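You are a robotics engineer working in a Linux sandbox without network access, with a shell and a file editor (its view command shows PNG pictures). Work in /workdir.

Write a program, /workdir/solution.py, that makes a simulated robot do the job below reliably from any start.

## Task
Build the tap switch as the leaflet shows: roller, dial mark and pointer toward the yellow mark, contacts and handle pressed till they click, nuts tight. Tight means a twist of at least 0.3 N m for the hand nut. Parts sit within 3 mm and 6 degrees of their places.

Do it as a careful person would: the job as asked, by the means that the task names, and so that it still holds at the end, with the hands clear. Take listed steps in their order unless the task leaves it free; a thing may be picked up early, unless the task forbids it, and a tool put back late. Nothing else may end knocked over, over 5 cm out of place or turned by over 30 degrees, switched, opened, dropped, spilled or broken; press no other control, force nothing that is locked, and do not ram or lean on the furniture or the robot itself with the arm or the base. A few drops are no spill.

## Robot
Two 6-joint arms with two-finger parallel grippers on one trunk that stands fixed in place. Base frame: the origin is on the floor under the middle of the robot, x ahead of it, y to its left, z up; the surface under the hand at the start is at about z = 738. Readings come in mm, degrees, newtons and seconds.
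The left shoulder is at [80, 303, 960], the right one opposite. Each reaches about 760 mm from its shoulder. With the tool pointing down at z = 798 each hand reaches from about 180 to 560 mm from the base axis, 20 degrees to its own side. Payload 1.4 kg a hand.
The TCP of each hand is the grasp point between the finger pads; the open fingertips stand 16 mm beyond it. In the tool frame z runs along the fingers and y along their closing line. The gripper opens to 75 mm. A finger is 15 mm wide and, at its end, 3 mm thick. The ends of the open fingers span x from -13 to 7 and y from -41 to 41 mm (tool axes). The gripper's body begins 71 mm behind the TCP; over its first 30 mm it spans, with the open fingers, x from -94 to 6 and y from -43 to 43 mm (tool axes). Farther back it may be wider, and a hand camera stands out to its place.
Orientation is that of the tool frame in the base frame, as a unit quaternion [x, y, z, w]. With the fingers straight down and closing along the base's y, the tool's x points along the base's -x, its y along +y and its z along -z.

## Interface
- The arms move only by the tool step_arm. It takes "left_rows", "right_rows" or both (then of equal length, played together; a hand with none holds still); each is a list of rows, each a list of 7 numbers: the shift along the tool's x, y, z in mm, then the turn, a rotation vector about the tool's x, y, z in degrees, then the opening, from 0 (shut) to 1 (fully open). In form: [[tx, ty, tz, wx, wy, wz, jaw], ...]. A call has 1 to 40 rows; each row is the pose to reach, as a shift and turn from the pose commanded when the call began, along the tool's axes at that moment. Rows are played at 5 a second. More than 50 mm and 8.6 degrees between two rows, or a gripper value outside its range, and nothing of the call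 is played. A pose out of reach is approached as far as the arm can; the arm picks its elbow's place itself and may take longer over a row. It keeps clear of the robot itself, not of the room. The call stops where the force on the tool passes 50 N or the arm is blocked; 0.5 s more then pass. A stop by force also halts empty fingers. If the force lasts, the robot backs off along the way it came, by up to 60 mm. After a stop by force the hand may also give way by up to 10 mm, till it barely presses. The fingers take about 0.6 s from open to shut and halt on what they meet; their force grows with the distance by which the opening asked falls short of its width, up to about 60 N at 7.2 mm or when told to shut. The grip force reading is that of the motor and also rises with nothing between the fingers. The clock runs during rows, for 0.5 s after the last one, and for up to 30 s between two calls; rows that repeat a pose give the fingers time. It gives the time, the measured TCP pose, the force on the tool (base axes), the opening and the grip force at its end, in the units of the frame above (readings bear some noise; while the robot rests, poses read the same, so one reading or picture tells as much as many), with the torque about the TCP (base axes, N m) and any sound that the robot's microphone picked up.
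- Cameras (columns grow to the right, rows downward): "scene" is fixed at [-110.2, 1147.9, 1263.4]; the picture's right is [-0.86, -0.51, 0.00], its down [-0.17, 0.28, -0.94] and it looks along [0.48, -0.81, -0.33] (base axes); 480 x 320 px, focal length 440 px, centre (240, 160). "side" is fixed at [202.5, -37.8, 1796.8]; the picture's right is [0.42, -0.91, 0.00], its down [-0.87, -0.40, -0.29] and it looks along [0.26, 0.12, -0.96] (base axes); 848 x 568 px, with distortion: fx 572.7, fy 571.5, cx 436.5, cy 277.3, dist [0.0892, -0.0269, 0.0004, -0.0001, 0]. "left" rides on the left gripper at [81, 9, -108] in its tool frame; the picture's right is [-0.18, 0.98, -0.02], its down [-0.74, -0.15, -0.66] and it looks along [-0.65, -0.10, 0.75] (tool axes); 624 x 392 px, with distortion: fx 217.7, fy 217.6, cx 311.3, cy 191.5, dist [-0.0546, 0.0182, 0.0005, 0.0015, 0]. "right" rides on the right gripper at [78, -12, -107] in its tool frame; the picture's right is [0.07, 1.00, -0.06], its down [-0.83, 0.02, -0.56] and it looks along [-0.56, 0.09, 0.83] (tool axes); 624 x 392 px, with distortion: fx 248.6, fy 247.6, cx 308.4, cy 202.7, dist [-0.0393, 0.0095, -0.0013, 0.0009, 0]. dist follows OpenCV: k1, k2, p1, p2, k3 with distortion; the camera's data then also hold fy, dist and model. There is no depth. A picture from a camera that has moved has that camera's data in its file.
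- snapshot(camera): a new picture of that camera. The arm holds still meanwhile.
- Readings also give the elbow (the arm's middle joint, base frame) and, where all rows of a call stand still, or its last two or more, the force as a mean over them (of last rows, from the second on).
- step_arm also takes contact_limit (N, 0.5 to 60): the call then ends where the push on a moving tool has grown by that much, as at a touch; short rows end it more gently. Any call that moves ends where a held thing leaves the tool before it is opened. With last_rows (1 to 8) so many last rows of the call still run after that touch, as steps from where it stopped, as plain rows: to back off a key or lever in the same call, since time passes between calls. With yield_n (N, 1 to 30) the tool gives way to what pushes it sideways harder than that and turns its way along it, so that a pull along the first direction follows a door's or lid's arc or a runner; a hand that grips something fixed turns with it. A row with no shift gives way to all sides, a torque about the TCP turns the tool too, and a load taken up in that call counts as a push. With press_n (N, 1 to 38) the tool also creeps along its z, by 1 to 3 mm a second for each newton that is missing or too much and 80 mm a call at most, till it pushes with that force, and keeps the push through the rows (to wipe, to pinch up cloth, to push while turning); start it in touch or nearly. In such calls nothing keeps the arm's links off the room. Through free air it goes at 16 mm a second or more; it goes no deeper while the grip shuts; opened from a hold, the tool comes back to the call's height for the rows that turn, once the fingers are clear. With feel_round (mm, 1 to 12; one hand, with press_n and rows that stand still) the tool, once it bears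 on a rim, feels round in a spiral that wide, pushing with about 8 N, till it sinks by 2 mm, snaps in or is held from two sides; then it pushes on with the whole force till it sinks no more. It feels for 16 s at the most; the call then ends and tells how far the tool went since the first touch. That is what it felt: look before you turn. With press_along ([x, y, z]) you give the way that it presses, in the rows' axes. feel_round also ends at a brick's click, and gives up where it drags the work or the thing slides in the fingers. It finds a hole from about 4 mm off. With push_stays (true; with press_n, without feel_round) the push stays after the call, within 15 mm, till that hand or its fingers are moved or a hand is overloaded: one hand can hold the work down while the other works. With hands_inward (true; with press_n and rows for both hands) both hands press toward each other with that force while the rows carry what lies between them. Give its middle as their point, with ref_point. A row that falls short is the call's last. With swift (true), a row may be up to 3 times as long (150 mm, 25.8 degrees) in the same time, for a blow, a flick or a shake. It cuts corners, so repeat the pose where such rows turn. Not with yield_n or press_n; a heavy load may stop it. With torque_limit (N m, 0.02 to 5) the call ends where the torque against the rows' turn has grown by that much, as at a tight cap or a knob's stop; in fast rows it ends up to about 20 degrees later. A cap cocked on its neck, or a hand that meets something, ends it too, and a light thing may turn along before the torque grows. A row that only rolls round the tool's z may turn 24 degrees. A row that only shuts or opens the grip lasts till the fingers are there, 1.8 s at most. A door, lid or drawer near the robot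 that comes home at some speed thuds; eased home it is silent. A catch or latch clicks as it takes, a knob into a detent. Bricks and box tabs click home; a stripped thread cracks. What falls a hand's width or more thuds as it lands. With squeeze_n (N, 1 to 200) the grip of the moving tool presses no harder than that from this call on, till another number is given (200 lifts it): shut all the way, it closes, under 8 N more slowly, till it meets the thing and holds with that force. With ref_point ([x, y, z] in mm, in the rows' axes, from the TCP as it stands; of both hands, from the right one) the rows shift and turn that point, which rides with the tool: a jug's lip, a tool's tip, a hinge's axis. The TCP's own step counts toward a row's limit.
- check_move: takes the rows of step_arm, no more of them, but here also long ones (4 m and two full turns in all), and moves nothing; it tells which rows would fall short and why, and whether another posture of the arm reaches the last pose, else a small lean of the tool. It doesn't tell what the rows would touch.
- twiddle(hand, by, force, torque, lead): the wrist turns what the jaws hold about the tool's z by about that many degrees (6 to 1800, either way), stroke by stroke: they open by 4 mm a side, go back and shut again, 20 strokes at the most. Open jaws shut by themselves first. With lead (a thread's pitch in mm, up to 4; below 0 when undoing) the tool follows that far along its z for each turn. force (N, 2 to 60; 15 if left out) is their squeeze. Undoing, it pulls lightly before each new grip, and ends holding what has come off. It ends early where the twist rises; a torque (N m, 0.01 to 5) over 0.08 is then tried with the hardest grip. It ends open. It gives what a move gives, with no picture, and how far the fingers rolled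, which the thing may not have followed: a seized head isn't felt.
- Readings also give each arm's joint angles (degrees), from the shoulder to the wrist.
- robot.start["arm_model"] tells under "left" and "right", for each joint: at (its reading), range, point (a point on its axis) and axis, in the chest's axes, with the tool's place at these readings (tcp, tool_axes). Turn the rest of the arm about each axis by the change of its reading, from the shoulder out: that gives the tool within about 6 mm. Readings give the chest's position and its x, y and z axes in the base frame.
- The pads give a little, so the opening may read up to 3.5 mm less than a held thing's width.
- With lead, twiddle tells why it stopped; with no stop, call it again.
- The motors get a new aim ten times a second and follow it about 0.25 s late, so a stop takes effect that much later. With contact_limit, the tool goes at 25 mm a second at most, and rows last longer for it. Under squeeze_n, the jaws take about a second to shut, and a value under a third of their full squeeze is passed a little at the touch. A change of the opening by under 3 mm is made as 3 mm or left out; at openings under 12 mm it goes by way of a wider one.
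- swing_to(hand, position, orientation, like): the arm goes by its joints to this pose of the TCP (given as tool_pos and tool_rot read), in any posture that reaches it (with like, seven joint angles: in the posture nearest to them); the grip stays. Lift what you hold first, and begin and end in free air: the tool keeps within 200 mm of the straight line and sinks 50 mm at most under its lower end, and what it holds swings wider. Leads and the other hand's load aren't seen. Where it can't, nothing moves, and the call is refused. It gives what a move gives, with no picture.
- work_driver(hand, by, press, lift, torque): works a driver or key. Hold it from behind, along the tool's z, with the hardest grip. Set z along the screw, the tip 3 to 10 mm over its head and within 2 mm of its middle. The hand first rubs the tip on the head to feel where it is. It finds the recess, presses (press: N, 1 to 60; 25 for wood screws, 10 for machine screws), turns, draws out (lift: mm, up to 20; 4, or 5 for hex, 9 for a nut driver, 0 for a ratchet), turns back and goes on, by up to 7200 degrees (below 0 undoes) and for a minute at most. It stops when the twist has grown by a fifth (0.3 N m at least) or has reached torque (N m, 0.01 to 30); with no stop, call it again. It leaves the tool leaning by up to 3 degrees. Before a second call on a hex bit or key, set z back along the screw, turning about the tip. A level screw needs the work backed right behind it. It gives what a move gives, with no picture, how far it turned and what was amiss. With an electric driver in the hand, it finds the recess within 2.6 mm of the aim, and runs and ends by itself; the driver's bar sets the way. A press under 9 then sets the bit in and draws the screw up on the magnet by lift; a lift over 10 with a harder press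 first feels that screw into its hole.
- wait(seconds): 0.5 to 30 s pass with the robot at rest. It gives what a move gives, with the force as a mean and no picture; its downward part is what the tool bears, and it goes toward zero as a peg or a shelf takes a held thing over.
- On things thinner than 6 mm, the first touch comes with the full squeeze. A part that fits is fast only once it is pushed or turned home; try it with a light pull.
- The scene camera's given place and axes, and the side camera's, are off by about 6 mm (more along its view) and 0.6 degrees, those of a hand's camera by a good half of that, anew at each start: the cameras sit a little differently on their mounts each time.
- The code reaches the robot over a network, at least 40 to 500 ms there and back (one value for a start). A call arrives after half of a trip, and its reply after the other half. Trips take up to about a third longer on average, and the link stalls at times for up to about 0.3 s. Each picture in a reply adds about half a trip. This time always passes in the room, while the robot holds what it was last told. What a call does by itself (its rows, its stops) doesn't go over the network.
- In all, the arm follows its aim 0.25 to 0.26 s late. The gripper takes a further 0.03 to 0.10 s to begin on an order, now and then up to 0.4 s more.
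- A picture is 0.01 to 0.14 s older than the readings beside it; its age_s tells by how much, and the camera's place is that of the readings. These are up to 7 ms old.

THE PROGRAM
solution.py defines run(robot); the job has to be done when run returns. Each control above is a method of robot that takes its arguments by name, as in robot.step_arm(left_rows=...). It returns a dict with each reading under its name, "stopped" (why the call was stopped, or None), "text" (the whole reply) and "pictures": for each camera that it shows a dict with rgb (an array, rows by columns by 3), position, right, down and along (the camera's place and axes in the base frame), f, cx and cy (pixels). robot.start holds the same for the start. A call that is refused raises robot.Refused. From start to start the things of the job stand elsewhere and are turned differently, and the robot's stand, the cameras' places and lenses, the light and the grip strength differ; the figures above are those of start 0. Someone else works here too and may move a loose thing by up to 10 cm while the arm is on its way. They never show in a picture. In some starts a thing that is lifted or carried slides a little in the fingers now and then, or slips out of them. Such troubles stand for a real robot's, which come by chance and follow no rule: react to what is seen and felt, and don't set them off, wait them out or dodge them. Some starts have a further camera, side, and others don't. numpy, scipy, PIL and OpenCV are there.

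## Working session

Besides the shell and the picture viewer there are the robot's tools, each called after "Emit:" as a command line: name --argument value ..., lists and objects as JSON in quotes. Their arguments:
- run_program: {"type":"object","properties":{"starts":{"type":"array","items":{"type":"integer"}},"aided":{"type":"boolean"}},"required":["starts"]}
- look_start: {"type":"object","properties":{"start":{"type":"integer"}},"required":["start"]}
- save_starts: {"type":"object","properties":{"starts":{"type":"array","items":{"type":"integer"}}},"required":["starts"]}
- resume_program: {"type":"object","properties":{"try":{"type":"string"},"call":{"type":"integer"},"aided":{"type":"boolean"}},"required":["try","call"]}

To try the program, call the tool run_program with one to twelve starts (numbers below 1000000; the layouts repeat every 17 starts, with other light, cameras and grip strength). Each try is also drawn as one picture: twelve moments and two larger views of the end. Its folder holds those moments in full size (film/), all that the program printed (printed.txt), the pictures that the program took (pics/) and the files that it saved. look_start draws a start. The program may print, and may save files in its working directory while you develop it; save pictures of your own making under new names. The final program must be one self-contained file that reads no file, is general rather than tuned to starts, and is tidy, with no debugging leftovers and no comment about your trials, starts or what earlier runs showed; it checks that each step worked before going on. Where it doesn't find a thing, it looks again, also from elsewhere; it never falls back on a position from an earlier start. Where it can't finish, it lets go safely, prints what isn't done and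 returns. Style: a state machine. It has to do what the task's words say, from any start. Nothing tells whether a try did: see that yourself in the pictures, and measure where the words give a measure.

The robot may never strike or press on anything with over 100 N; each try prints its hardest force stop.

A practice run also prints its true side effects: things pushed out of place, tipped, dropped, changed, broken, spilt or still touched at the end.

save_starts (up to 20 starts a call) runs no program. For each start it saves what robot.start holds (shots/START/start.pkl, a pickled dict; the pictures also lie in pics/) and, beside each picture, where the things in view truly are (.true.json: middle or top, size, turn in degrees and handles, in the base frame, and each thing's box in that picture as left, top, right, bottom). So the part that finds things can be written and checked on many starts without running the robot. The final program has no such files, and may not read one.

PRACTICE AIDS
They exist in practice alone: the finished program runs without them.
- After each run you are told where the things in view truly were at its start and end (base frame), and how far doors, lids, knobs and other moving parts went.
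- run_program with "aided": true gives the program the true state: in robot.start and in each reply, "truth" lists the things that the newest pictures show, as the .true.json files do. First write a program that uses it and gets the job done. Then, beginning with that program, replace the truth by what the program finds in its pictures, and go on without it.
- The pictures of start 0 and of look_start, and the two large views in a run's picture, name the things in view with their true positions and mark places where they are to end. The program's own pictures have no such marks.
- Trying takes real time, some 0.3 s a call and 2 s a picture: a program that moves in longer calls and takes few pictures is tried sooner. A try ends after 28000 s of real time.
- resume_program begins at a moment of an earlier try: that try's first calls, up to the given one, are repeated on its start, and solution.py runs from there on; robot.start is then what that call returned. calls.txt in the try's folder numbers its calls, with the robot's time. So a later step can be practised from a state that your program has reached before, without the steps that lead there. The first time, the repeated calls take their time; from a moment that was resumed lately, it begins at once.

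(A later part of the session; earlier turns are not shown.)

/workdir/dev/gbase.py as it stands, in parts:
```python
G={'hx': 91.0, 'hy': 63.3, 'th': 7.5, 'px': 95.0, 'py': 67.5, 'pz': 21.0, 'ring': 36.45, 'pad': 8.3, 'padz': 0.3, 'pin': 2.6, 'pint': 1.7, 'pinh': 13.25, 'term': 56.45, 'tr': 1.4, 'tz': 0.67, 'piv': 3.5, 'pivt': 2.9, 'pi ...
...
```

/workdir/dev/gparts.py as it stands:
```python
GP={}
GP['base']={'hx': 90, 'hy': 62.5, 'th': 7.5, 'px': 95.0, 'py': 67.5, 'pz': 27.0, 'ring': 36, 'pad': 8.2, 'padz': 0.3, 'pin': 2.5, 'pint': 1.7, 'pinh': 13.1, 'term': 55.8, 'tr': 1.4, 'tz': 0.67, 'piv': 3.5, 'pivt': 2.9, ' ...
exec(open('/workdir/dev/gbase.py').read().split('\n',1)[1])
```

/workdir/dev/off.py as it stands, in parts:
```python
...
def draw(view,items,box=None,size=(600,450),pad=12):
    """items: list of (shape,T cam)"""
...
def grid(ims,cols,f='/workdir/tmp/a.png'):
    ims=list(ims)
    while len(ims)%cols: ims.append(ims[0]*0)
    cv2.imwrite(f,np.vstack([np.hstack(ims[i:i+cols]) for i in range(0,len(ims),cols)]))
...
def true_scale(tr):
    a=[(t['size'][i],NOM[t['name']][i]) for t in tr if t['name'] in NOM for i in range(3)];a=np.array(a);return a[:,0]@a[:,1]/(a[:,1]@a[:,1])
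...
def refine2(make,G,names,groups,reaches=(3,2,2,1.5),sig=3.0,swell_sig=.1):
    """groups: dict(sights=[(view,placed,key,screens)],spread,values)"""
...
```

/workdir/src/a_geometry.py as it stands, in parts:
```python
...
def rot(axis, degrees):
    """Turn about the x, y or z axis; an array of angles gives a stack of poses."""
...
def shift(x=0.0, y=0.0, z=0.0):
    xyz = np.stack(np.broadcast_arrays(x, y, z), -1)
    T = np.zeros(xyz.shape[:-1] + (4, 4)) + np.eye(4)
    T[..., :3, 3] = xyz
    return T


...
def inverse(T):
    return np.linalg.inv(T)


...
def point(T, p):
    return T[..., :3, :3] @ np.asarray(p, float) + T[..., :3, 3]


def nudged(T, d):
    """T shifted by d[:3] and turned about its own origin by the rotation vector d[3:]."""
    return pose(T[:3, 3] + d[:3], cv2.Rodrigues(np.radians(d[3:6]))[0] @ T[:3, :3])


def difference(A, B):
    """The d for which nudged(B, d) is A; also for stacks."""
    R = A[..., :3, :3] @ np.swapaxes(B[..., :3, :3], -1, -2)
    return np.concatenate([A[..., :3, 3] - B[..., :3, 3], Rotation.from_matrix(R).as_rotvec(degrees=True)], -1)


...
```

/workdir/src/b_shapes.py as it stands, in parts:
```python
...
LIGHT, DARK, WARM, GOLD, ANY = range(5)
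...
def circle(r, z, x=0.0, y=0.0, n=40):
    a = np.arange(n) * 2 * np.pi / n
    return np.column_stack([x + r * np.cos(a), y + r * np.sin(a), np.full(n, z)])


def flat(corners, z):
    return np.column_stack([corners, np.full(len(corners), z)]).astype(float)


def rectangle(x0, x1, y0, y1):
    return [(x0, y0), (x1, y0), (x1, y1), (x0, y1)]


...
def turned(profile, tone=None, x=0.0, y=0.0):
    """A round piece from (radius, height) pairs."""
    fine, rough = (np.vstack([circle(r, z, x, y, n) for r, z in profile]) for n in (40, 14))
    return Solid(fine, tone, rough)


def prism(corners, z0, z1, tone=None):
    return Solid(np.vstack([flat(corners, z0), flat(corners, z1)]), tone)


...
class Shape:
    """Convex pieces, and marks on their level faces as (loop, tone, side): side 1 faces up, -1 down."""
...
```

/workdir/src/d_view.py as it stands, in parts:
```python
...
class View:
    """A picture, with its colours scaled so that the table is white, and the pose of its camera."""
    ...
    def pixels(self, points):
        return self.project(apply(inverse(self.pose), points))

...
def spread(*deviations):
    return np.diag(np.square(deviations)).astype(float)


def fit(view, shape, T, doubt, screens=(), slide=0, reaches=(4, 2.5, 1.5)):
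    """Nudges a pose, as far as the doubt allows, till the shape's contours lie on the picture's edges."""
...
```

Emit:
run_program --starts '[2,13,23]' --aided true

```text
start 2: the program ran to its end; ended at 355 s after 146 calls; force stops 0; side effects: none; picture: runs/011_start2/film.png
truly, at the start (base frame, mm): tap switch base middle [539.0, -63.0, 781.0], turned -109.0 degrees; rotor middle [412.0, 217.0, 768.0], turned 58.0 degrees; spacer middle [405.0, 97.0, 757.0], turned 156.0 degrees; spacer middle [528.0, 157.0, 757.0], turned -156.0 degrees; dial plate middle [590.0, -295.0, 752.0], turned -91.0 degrees; fixed contact middle [414.0, 12.0, 741.0], turned 16.0 degrees; fixed contact middle [610.0, 87.0, 741.0], turned -142.0 degrees; fixed contact middle [451.0, 260.0, 741.0], turned 106.0 degrees; fixed contact middle [523.0, 280.0, 741.0], turned -122.0 degrees; fixed contact middle [565.0, 216.0, 741.0], turned 92.0 degrees; fixed contact middle [462.0, 374.0, 741.0], turned 152.0 degrees; hand nut middle [395.0, 279.0, 744.0], turned -36.0 degrees; hand nut middle [378.0, -65.0, 744.0], turned 3.0 degrees; pointer handle middle [410.0, -292.0, 747.0], turned 130.0 degrees
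truly, at the end (base frame, mm): tap switch base middle [539.0, -63.0, 781.0], turned -109.0 degrees; rotor middle [412.0, 217.0, 768.0], turned 58.0 degrees; spacer middle [411.0, 107.0, 757.0], turned 152.0 degrees; spacer middle [528.0, 157.0, 757.0], turned -156.0 degrees; dial plate middle [590.0, -295.0, 752.0], turned -91.0 degrees; fixed contact middle [435.0, -99.0, 742.0], turned -76.0 degrees; fixed contact middle [610.0, 87.0, 741.0], turned -142.0 degrees; fixed contact middle [451.0, 260.0, 741.0], turned 106.0 degrees; fixed contact middle [523.0, 280.0, 741.0], turned -122.0 degrees; fixed contact middle [565.0, 216.0, 741.0], turned 92.0 degrees; fixed contact middle [406.0, 413.0, 742.0], turned 63.0 degrees; hand nut middle [395.0, 279.0, 744.0], turned -36.0 degrees; hand nut middle [378.0, -65.0, 744.0], turned 3.0 degrees; pointer handle middle [410.0, -292.0, 747.0], turned 130.0 degrees
left 300 0 0 az 28 pinch h 4.9 tilt 0.3 tips [1.4 1.6] cam 126.0 heel 77.6
left 450 0 0 az 16 pinch h 3.4 tilt 0.1 tips [-0.1  0.1] cam 124.0 heel 76.5
left 450 90 0 az 16 pinch h 3.0 tilt 0.3 tips [-0.5 -0.2] cam 123.5 heel 76.4
left 450 0 50 az -60 pinch h 9.2 tilt 50.5 tips [ 2.6 12.5] cam 18.8 heel 128.1
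left 450 0 56 az -60 pinch h 8.8 tilt 55.8 tips [ 2.2 12.8] cam 4.7 heel 127.6
left 430 100 -36 az 16 pinch h 5.6 tilt 36.1 tips [ 6.1 -1.1] cam 154.5 heel 9.3
left 430 100 -44 az 16 pinch h 14.9 tilt 43.1 tips [16.2  7.8] cam 162.6 heel 4.1
left 660 0 45 az 12 pinch h 5.1 tilt 45.1 tips [-1.3  7.8] cam 28.7 heel 123.3
right 300 0 0 az -28 pinch h 5.3 tilt 0.2 tips [1.9 2. ] cam 122.9 heel 78.0
right 450 0 0 az 60 pinch h 4.9 tilt 0.3 tips [1.4 1.7] cam 121.9 heel 78.3
right 450 90 0 az 60 pinch h 4.8 tilt 0.1 tips [1.3 1.5] cam 122.1 heel 77.7
right 450 0 50 az 60 pinch h 12.9 tilt 18.6 tips [ 8.8 10.7] cam 109.9 heel 95.0
right 450 0 56 az 60 pinch h 13.7 tilt 23.4 tips [ 9.  12.5] cam 96.6 heel 105.6
right 430 100 -36 az -16 pinch h 44.2 tilt 29.9 tips [41.6 40.8] cam 157.0 heel 100.5
right 430 100 -44 az -16 pinch h 38.2 tilt 30.1 tips [35.6 34.7] cam 151.8 heel 93.0

start 13: the program ran to its end; ended at 402 s after 147 calls; force stops 0; side effects: none; picture: runs/011_start13/film.png
truly, at the start (base frame, mm): tap switch base middle [522.0, 26.0, 785.0], turned -93.0 degrees; rotor middle [323.0, 88.0, 773.0], turned 167.0 degrees; spacer middle [298.0, 5.0, 763.0], turned 46.0 degrees; spacer middle [509.0, 249.0, 763.0], turned -28.0 degrees; dial plate middle [587.0, -213.0, 760.0], turned -92.0 degrees; fixed contact middle [495.0, -332.0, 749.0], turned -12.0 degrees; fixed contact middle [472.0, -125.0, 749.0], turned -5.0 degrees; fixed contact middle [616.0, 95.0, 749.0], turned 87.0 degrees; fixed contact middle [326.0, 173.0, 749.0], turned -88.0 degrees; fixed contact middle [418.0, -349.0, 749.0], turned 5.0 degrees; fixed contact middle [538.0, 414.0, 749.0], turned 113.0 degrees; hand nut middle [436.0, 239.0, 751.0], turned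 -85.0 degrees; hand nut middle [630.0, 303.0, 751.0], turned 109.0 degrees; pointer handle middle [624.0, 169.0, 753.0], turned 94.0 degrees
truly, at the end (base frame, mm): tap switch base middle [522.0, 26.0, 785.0], turned -93.0 degrees; rotor middle [323.0, 88.0, 773.0], turned 167.0 degrees; spacer middle [298.0, 5.0, 763.0], turned 46.0 degrees; spacer middle [509.0, 249.0, 763.0], turned -28.0 degrees; dial plate middle [587.0, -213.0, 760.0], turned -92.0 degrees; fixed contact middle [495.0, -332.0, 749.0], turned -12.0 degrees; fixed contact middle [472.0, -125.0, 749.0], turned -5.0 degrees; fixed contact middle [616.0, 95.0, 749.0], turned 87.0 degrees; fixed contact middle [326.0, 173.0, 749.0], turned -88.0 degrees; fixed contact middle [418.0, -349.0, 749.0], turned 5.0 degrees; fixed contact middle [538.0, 414.0, 749.0], turned 113.0 degrees; hand nut middle [436.0, 239.0, 751.0], turned -85.0 degrees; hand nut middle [630.0, 303.0, 751.0], turned 109.0 degrees; pointer handle middle [624.0, 169.0, 753.0], turned 94.0 degrees
left 300 0 0 az 28 pinch h 3.6 tilt 0.1 tips [0.1 0.2] cam 128.4 heel 76.5
left 450 0 0 az -60 pinch h 4.4 tilt 0.1 tips [0.9 1. ] cam 129.3 heel 77.2
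left 450 90 0 az -60 pinch h 4.0 tilt 0.2 tips [0.5 0.8] cam 128.6 heel 77.3
left 450 0 50 az 8 pinch h 4.7 tilt 50.1 tips [-1.8  8. ] cam 17.7 heel 123.7
left 450 0 56 az 8 pinch h 4.6 tilt 55.6 tips [-2.   8.5] cam 3.0 heel 123.4
left 430 100 -36 az 16 pinch h 5.7 tilt 35.8 tips [ 6.1 -1.1] cam 158.1 heel 9.9
left 430 100 -44 az 16 pinch h 14.9 tilt 43.3 tips [16.2  7.7] cam 165.8 heel 3.6
left 660 0 45 az -60 pinch h 5.7 tilt 44.6 tips [-0.7  8.3] cam 33.1 heel 123.7
right 300 0 0 az 32 pinch h 5.6 tilt 0.3 tips [2.2 2.3] cam 122.5 heel 78.2
right 450 0 0 az -16 pinch h 3.8 tilt 0.2 tips [0.3 0.5] cam 120.2 heel 76.8
right 450 90 0 az -16 pinch h 3.6 tilt 0.2 tips [0.  0.3] cam 119.7 heel 76.8
right 450 0 50 az 12 pinch h 6.7 tilt 50.2 tips [0.1 9.9] cam 14.3 heel 125.6
right 450 0 56 az 12 pinch h 6.7 tilt 55.5 tips [ 0.1 10.6] cam 0.9 heel 125.5
right 430 100 -36 az -16 pinch h 6.5 tilt 35.7 tips [ 6.9 -0.3] cam 151.8 heel 10.9
right 430 100 -44 az -16 pinch h 15.7 tilt 43.3 tips [17.   8.5] cam 160.2 heel 4.4
right 660 0 45 az -12 pinch h 5.3 tilt 45.1 tips [-1.1  8. ] cam 25.9 heel 123.4

start 23: the program ran to its end; ended at 323 s after 141 calls; force stops 0; side effects: none; picture: runs/011_start23/film.png
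truly, at the start (base frame, mm): tap switch base middle [572.0, -121.0, 790.0], turned -9.0 degrees; rotor middle [513.0, -478.0, 778.0], turned -110.0 degrees; spacer middle [362.0, -11.0, 766.0], turned -115.0 degrees; spacer middle [369.0, -126.0, 766.0], turned -41.0 degrees; dial plate middle [660.0, -391.0, 761.0], turned -79.0 degrees; fixed contact middle [375.0, -174.0, 750.0], turned 29.0 degrees; fixed contact middle [498.0, 187.0, 750.0], turned 65.0 degrees; fixed contact middle [328.0, -494.0, 750.0], turned -3.0 degrees; fixed contact middle [449.0, 85.0, 750.0], turned -173.0 degrees; fixed contact middle [527.0, 277.0, 750.0], turned -66.0 degrees; fixed contact middle [527.0, 108.0, 750.0], turned -161.0 degrees; hand nut middle [393.0, -76.0, 753.0], turned -112.0 degrees; hand nut middle [447.0, -199.0, 753.0], turned -120.0 degrees; pointer handle middle [460.0, -353.0, 756.0], turned 177.0 degrees
truly, at the end (base frame, mm): tap switch base middle [572.0, -121.0, 790.0], turned -9.0 degrees; rotor middle [513.0, -478.0, 778.0], turned -110.0 degrees; spacer middle [362.0, -11.0, 766.0], turned -115.0 degrees; spacer middle [369.0, -126.0, 766.0], turned -41.0 degrees; dial plate middle [660.0, -391.0, 761.0], turned -79.0 degrees; fixed contact middle [375.0, -174.0, 750.0], turned 29.0 degrees; fixed contact middle [498.0, 187.0, 750.0], turned 65.0 degrees; fixed contact middle [328.0, -494.0, 750.0], turned -3.0 degrees; fixed contact middle [449.0, 85.0, 750.0], turned -173.0 degrees; fixed contact middle [527.0, 277.0, 750.0], turned -66.0 degrees; fixed contact middle [527.0, 108.0, 750.0], turned -161.0 degrees; hand nut middle [393.0, -76.0, 753.0], turned -112.0 degrees; hand nut middle [447.0, -199.0, 753.0], turned -120.0 degrees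; pointer handle middle [460.0, -353.0, 756.0], turned 177.0 degrees
left 300 0 0 az 24 pinch h 5.2 tilt 0.1 tips [1.7 1.8] cam 123.0 heel 78.1
left 450 0 0 az 16 pinch h 2.5 tilt 0.2 tips [-1.  -0.9] cam 120.5 heel 75.2
left 450 90 0 az 16 pinch h 2.9 tilt 0.2 tips [-0.6 -0.4] cam 120.4 heel 76.3
left 450 0 50 az 16 pinch h 6.1 tilt 50.3 tips [-0.5  9.4] cam 18.7 heel 125.0
left 450 0 56 az 16 pinch h 7.3 tilt 55.4 tips [ 0.7 11.2] cam 7.1 heel 126.1
left 430 100 -36 az 16 pinch h 5.7 tilt 35.6 tips [ 6.1 -1.1] cam 149.0 heel 10.2
left 430 100 -44 az 16 pinch h 5.9 tilt 44.0 tips [ 7.3 -1.3] cam 147.4 heel -6.8
left 660 0 45 az 12 pinch h 2.6 tilt 45.0 tips [-3.8  5.2] cam 28.4 heel 120.7
right 300 0 0 az 56 pinch h 5.5 tilt 0.2 tips [2.  2.2] cam 120.9 heel 78.3
right 450 0 0 az 60 pinch h 4.4 tilt 0.3 tips [0.9 1.1] cam 119.7 heel 77.3
right 450 90 0 az 60 pinch h 4.3 tilt 0.2 tips [0.8 1.1] cam 119.3 heel 77.7
right 450 0 50 az 60 pinch h 6.5 tilt 50.6 tips [-0.   9.8] cam 19.8 heel 125.5
right 450 0 56 az 60 pinch h 6.7 tilt 55.5 tips [ 0.1 10.6] cam 8.1 heel 125.5
right 660 0 45 az 60 pinch h 6.5 tilt 45.7 tips [0.1 9.2] cam 31.5 heel 124.8
```

```bash
cd /workdir
ls runs/011_start2; tail -32 runs/011_start2/calls.txt | tr '\n' ';'; cat > tmp/crops.py <<'EOF'
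exec(open('/workdir/dev/off.py').read())
C={}
for f in sorted(glob.glob('runs/011*/log.pkl')):
    s,tb,out=pickle.load(open(f,'rb'))
    for n,T,d in out:
        v=View.__new__(View);v.__dict__=d;c=v.pixels(T[None,:3,3])[0];r={'rotor':45,'pointer handle':40,'hand nut':24,'spacer':32,'fixed contact':20,'dial plate':100}[n]*v.focal[0]/point(inverse(v.pose),T[:3,3])[2];k=115/r
        C.setdefault(n,[]).append(cv2.warpAffine(np.clip(200*v.rgb.astype(float)**.7,0,255).astype(np.uint8)[:,:,::-1].copy(),np.array([[-k,0,115+k*c[0]],[0,-k,115+k*c[1]]]),(230,230),flags=cv2.INTER_CUBIC))
grid([im for n in ['rotor','pointer handle','hand nut','spacer','fixed contact','dial plate'] for im in (C[n][:3]+C[n][4:6]+C[n][-3:])],8)
EOF
python tmp/crops.py
```

```text
calls.txt
film
film.png
log.pkl
pics
printed.txt
solution.py
115 289.9 s snapshot;116 293.7 s step_arm;117 295.8 s step_arm;118 297.2 s step_arm;119 298.7 s step_arm;120 304.0 s step_arm;121 306.0 s step_arm;122 307.5 s step_arm;123 308.9 s step_arm;124 313.2 s step_arm;125 315.2 s step_arm;126 316.7 s step_arm;127 318.2 s step_arm;128 322.0 s step_arm;129 324.3 s step_arm;130 325.2 s step_arm;131 327.6 s step_arm;132 332.8 s step_arm;133 336.5 s step_arm;134 337.4 s step_arm;135 339.9 s step_arm;136 345.1 s step_arm;137 346.0 s step_arm;138 347.0 s step_arm;139 347.9 s step_arm;140 348.8 s step_arm;141 349.6 s step_arm;142 350.5 s step_arm;143 351.5 s step_arm;144 352.4 s step_arm;145 353.3 s step_arm;146 354.6 s step_arm;
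```

View /workdir/tmp/a.png

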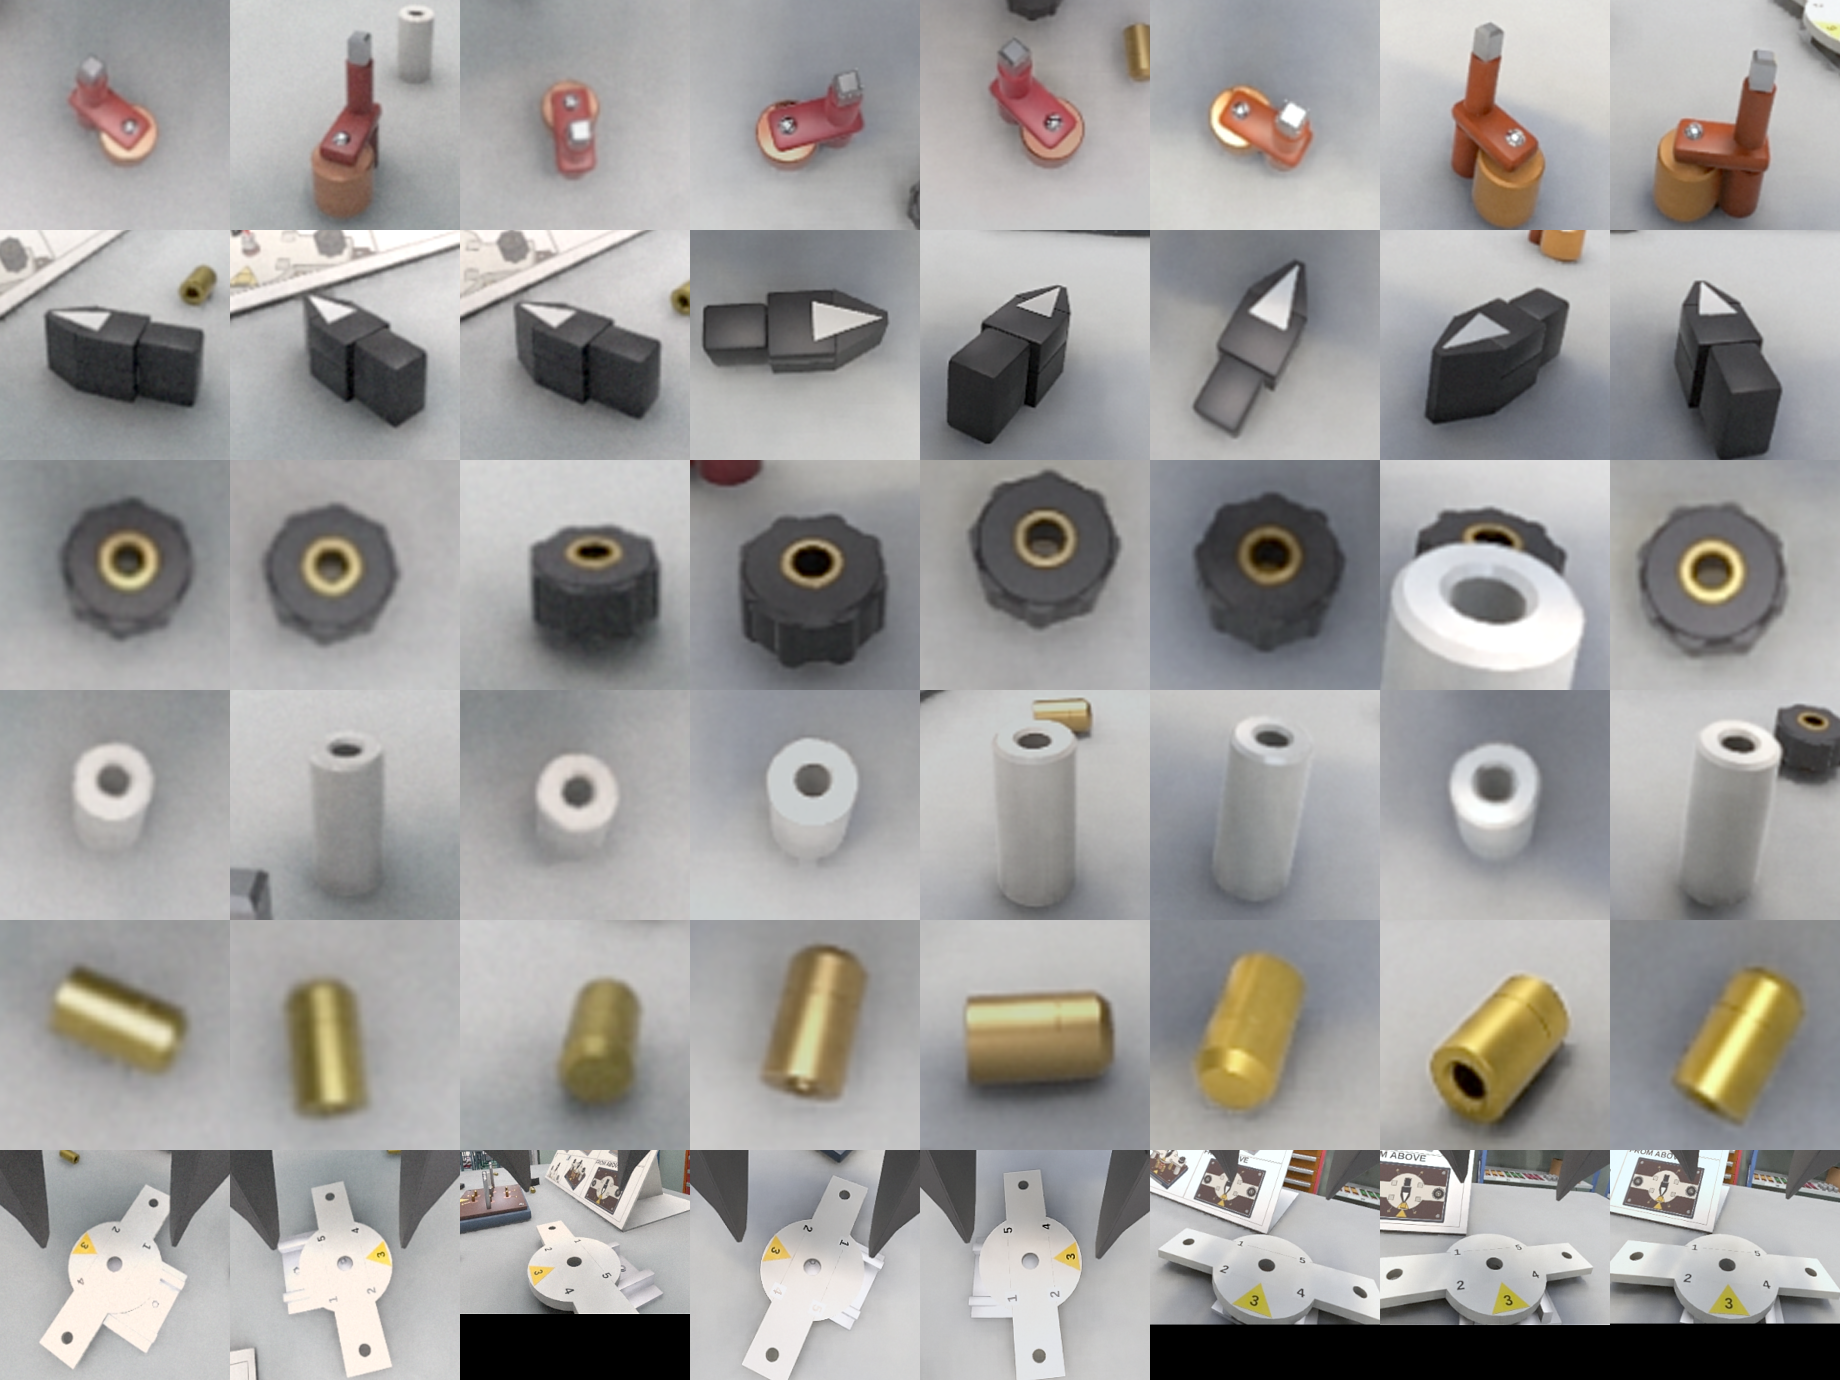

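View /workdir/runs/011_start2/film.png

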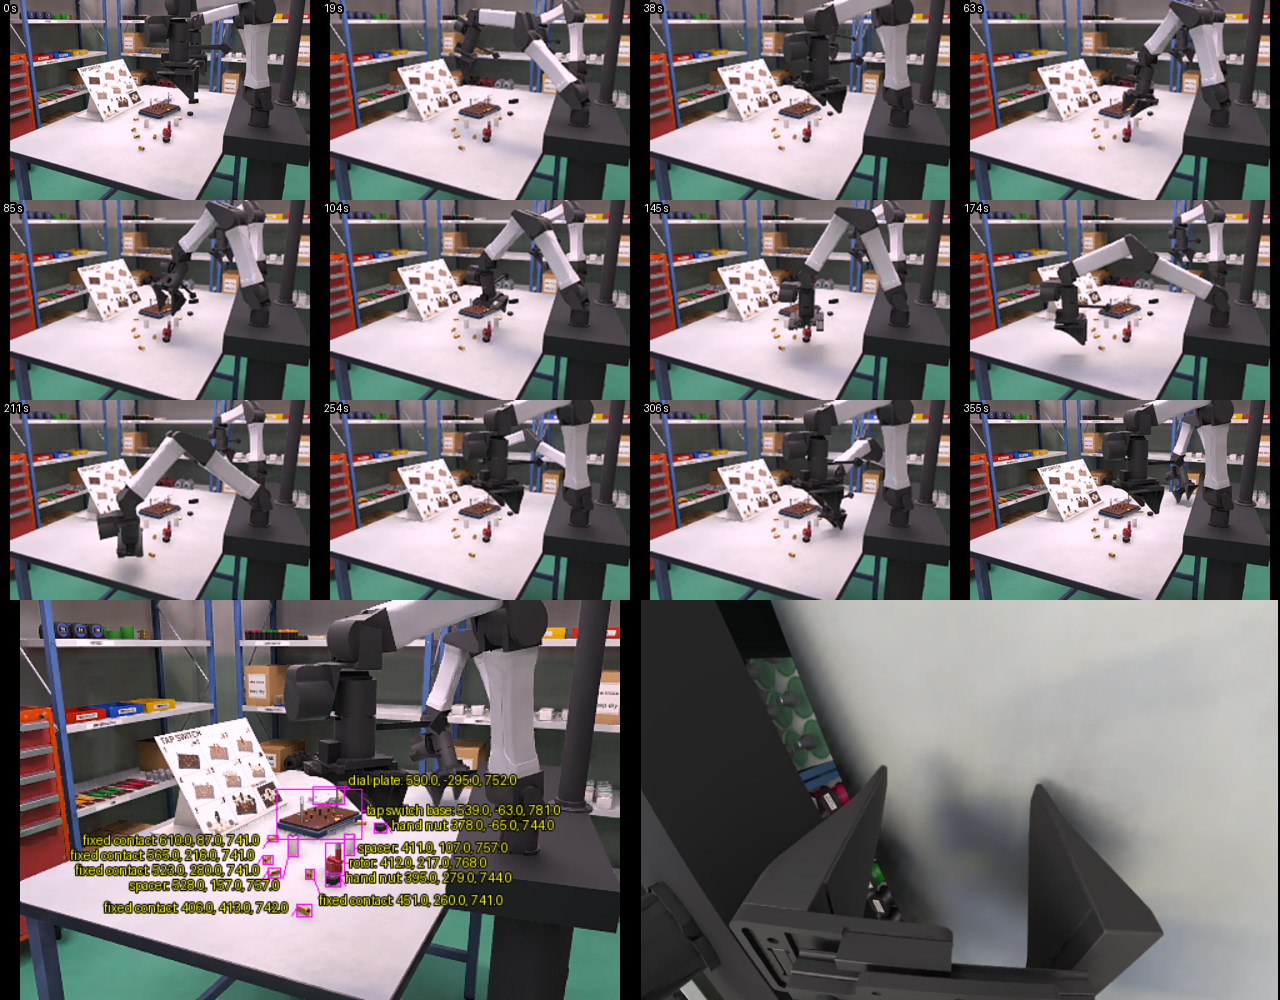

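```bash
cd /workdir && cat > solution.py <<'EOF'
def run(robot):
    print(robot.start['stopped'], '|', robot.start['text'])
EOF
```

```text
(no output)
```

Emit:
resume_program --try "011_start2" --call 128 --aided true

```text
start 2: the program ran to its end; ended at 322 s after 0 calls; force stops 0; side effects: none; picture: runs/012_start2/film.png
truly, at the start (base frame, mm): tap switch base middle [539.0, -63.0, 781.0], turned -109.0 degrees; rotor middle [412.0, 217.0, 768.0], turned 58.0 degrees; spacer middle [405.0, 97.0, 757.0], turned 156.0 degrees; spacer middle [528.0, 157.0, 757.0], turned -156.0 degrees; dial plate middle [590.0, -295.0, 752.0], turned -91.0 degrees; fixed contact middle [414.0, 12.0, 741.0], turned 16.0 degrees; fixed contact middle [610.0, 87.0, 741.0], turned -142.0 degrees; fixed contact middle [451.0, 260.0, 741.0], turned 106.0 degrees; fixed contact middle [523.0, 280.0, 741.0], turned -122.0 degrees; fixed contact middle [565.0, 216.0, 741.0], turned 92.0 degrees; fixed contact middle [462.0, 374.0, 741.0], turned 152.0 degrees; hand nut middle [395.0, 279.0, 744.0], turned -36.0 degrees; hand nut middle [378.0, -65.0, 744.0], turned 3.0 degrees; pointer handle middle [410.0, -292.0, 747.0], turned 130.0 degrees
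truly, at the end (base frame, mm): tap switch base middle [539.0, -63.0, 781.0], turned -109.0 degrees; rotor middle [412.0, 217.0, 768.0], turned 58.0 degrees; spacer middle [405.0, 97.0, 757.0], turned 156.0 degrees; spacer middle [528.0, 157.0, 757.0], turned -156.0 degrees; dial plate middle [590.0, -295.0, 752.0], turned -91.0 degrees; fixed contact middle [414.0, 12.0, 741.0], turned 16.0 degrees; fixed contact middle [610.0, 87.0, 741.0], turned -142.0 degrees; fixed contact middle [451.0, 260.0, 741.0], turned 106.0 degrees; fixed contact middle [523.0, 280.0, 741.0], turned -122.0 degrees; fixed contact middle [565.0, 216.0, 741.0], turned 92.0 degrees; fixed contact middle [406.0, 413.0, 742.0], turned 63.0 degrees; hand nut middle [395.0, 279.0, 744.0], turned -36.0 degrees; hand nut middle [378.0, -65.0, 744.0], turned 3.0 degrees
None | time_s: 322.0
left_tool_pos: [255.9, 486.6, 960.1]
left_tool_rot: [-0.359, 0.933, 0.021, 0.018]
left_wrist_force: [1.4, 0.0, 0.7]
left_ft_torque: [-0.01, 0.03, 0.05]
left_width: 75.0
left_grip_force: 0.0
left_joint angles: [-42.6, 6.9, 0.0, 101.5, 68.9, 91.5, -0.6]
left_elbow: [97.9, 335.0, 1222.3]
right_tool_pos: [285.9, 121.2, 803.6]
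right_tool_rot: [-0.158, 0.942, 0.234, 0.181]
right_wrist_force: [3.4, 3.4, -1.9]
right_ft_torque: [-0.05, 0.09, -0.01]
right_width: 30.5
right_grip_force: 0.0
right_joint angles: [57.6, 35.1, 0.0, 106.8, 3.8, 87.6, 39.4]
right_elbow: [152.0, -155.1, 1176.0]
right hand out of reach, approached as far as the arm can: row 16 (row 16: the arm would meet the robot's body; short by 12.0 mm and 1.0 degrees)
right joints allow a turn about the tool's z of: [80.0, -160.0]
chest position: [0.1, 0.1, 959.9]
chest axes: [[1.0, 0.0, 0.0], [0.0, 1.0, 0.0], [0.0, 0.0, 1.0]]
```

```bash
cd /workdir
cat >> dev/gparts.py <<'EOF'
def gg(G,s): return type('g',(),{k:v*s for k,v in G.items()})
GP['rotor']=dict(hub=7.5,z1=26,z2=32,aw=8,ab=8,af=29,ro=13,ry=21.5,rz=23,r0=0.3,sh=6,z3=56,sq=4.3,top=67,scr=3.3)
def make_rotor(G,s):
    g=gg(G,s)
    return Shape([turned([(g.hub,0),(g.hub,g.z1)],WARM),prism(rectangle(-g.aw,g.aw,-g.af,g.ab),g.z1,g.z2,WARM),turned([(g.ro,g.r0),(g.ro,g.rz)],WARM,0,-g.ry),turned([(g.sh,g.z2),(g.sh,g.z3)],WARM),prism(rectangle(-g.sq,g.sq,-g.sq,g.sq),g.z3,g.top,ANY)])
GP['pointer handle']=dict(tw=8,tl=30,mw=11,ml=11,nw=2.5,nl=30,nb=10.5,h=24,th=24,nh=24,t0=3,t1=27,w=6.5)
def make_handle(G,s):
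    g=gg(G,s)
    return Shape([prism(rectangle(-g.tw,g.tw,g.ml,g.tl),0,g.th,DARK),prism(rectangle(-g.mw,g.mw,-g.ml,g.ml),0,g.h,DARK),prism([(-g.nb,-g.ml),(g.nb,-g.ml),(g.nw,-g.nl),(-g.nw,-g.nl)],0,g.nh,DARK)],[(flat([(0,-g.t1),(g.w,-g.t0),(-g.w,-g.t0)],g.h+.2),LIGHT,1)])
GP['hand nut']=dict(r=13.6,rt=12.5,z0=1,z1=16.5,h=18,ring=5.8,bore=3.8)
def make_nut(G,s):
    g=gg(G,s);return Shape([turned([(g.r,g.z0),(g.r,g.z1),(g.rt,g.h)],DARK)],[(circle(g.ring,g.h+.1),LIGHT,1),(circle(g.bore,g.h+.1),DARK,1)])
GP['spacer']=dict(r=11,rt=10.7,h=43.5,bore=4.6,bz=43)
def make_spacer(G,s):
    g=gg(G,s);return Shape([turned([(g.r,.5),(g.r,43*s)],ANY)],[(circle(g.rt,g.h),LIGHT,1),(circle(g.bore,g.bz+.1),DARK,1)])
GP['fixed contact']=dict(r=7,rt=5,z1=22,h=24,rb=6.3,z0=.7,bore=2.8)
def make_contact(G,s):
    g=gg(G,s);return Shape([turned([(g.rb,0),(g.r,g.z0),(g.r,g.z1),(g.rt,g.h)],GOLD)],[(circle(g.bore,.1),DARK,-1)])
GP['dial plate']=dict(r=43,l=90,w=18,h=8,hx=74,hr=4.7,cr=6.7,t0=21,t1=39,tw=11)
def make_plate(G,s):
    g=gg(G,s);c=circle(g.r,g.h+.05,n=120);x=np.sqrt(g.r**2-g.w**2)
    half=np.vstack([flat([(x,-g.w),(g.l,-g.w),(g.l,g.w),(x,g.w)],g.h+.05),c[9:52]])
    return Shape([turned([(g.r,0),(g.r,g.h)]),prism(rectangle(-g.l,g.l,-g.w,g.w),0,g.h)],[(np.vstack([half,half*[-1,-1,1]]),LIGHT,1),(circle(g.cr,g.h),DARK,1),(circle(g.hr,g.h,g.hx),DARK,1),(circle(g.hr,g.h,-g.hx),DARK,1),(flat([(-g.tw,-g.t1),(g.tw,-g.t1),(0,-g.t0)],g.h),GOLD,1)])
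MAKE={'rotor':make_rotor,'pointer handle':make_handle,'hand nut':make_nut,'spacer':make_spacer,'fixed contact':make_contact,'dial plate':make_plate}
EOF
cat > tmp/p1.py <<'EOF'
exec(open('/workdir/dev/off.py').read());exec(open('/workdir/dev/gparts.py').read())
O={};ims=[];LAY=pickle.load(open('tmp/lay.pkl','rb'))
for f in sorted(glob.glob('runs/011*/log.pkl')):
    s,tb,out=pickle.load(open(f,'rb'));s=true_scale(LAY[int(f.split('start')[1].split('/')[0])%17])
    for n,T,d in out:
        v=View.__new__(View);v.__dict__=d;v.rgb=v.rgb.astype(np.float32);O.setdefault(n,{}).setdefault(f,[]).append((v,T,s))
for n in MAKE:
    groups=[]
    for f,L in O[n].items():
        v,T,s=L[0];sh=MAKE[n](GP[n],s)
        H=[T@shift(*-sh.middle)] if n!='fixed contact' else [shift(*T[:3,3])@rot('z',y)@rot('y',90)@shift(*-sh.middle) for y in range(0,360,20)]
        def go(T):
            sc=0
            for v,_,_ in L: r=fit(v,sh,T,spread(2,2,1,.01,.01,8),(),5);T=r.pose;sc+=r.score
            return sc,T
        T=max(map(go,H),key=lambda x:x[0])[1];sights=[];vals=[0.]*4
        for i,(v,_,_) in enumerate(L):
            r=fit(v,sh,T,spread(1.5,1.5,1.5,.01,.01,.01),(),4);vals+=list(difference(r.pose,T)[:3])
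            sights.append((v,lambda d,i=i,C=inverse(v.pose),T=T:C@nudged(T,np.r_[d[:3]+d[4+3*i:7+3*i],0,0,d[3]]),s,()));v.pose=np.eye(4)
        groups.append(dict(sights=sights,spread=[3,3,1.5,5]+[.5]*3*len(L),values=np.array(vals)))
    print(n);import io,contextlib;buf=io.StringIO()
    with contextlib.redirect_stdout(buf): refine2(MAKE[n],GP[n],list(GP[n]),groups,reaches=(4,3,2,2,1.5),sig=1.5,swell_sig=.05)
    print('\n'.join(buf.getvalue().split('\n')[4:6]))
    ims+=[draw(v,[(MAKE[n](GP[n],s),pl(g['values']))],size=(230,200),pad=5) for g in groups for v,pl,s,_ in g['sights'][1:3]]
grid(ims,6)
EOF
python tmp/p1.py
```

```text
rotor
1.5 score 0.791 swell [0. 0. 0. 0. 0.] step 0.07
{'hub': 8.21, 'z1': 24.16, 'z2': 29.28, 'aw': 7.53, 'ab': 7.61, 'af': 27.41, 'ro': 12.71, 'ry': 21.37, 'rz': 21.53, 'r0': 1.72, 'sh': 6.05, 'z3': 55.21, 'sq': 4.05, 'top': 66.17, 'scr': 3.3}
pointer handle
1.5 score 0.958 swell [ 0.02 -0.04  0.    0.    0.  ] step 0.04
{'tw': 7.41, 'tl': 31.94, 'mw': 10.93, 'ml': 11.0, 'nw': 1.94, 'nl': 28.36, 'nb': 11.16, 'h': 24.32, 'th': 23.76, 'nh': 24.37, 't0': 3.87, 't1': 27.16, 'w': 6.82}
hand nut
1.5 score 0.813 swell [ 0.02 -0.01  0.    0.    0.  ] step 0.18
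{'r': 14.57, 'rt': 13.0, 'z0': 0.65, 'z1': 15.93, 'h': 17.29, 'ring': 6.04, 'bore': 4.03}
spacer
1.5 score 0.747 swell [-0.   -0.    0.    0.    0.01] step 0.17
{'r': 10.89, 'rt': 11.02, 'h': 43.01, 'bore': 4.46, 'bz': 42.65}
fixed contact
1.5 score 0.875 swell [ 0.   -0.    0.   -0.01  0.  ] step 0.09
{'r': 6.71, 'rt': 5.05, 'z1': 21.19, 'h': 23.35, 'rb': 6.3, 'z0': -0.24, 'bore': 2.79}
dial plate
1.5 score 0.948 swell [ 0.07 -0.02  0.    0.02  0.  ] step 0.01
{'r': 43.77, 'l': 91.51, 'w': 18.24, 'h': 6.67, 'hx': 75.4, 'hr': 4.99, 'cr': 7.34, 't0': 19.28, 't1': 41.13, 'tw': 13.26}
```

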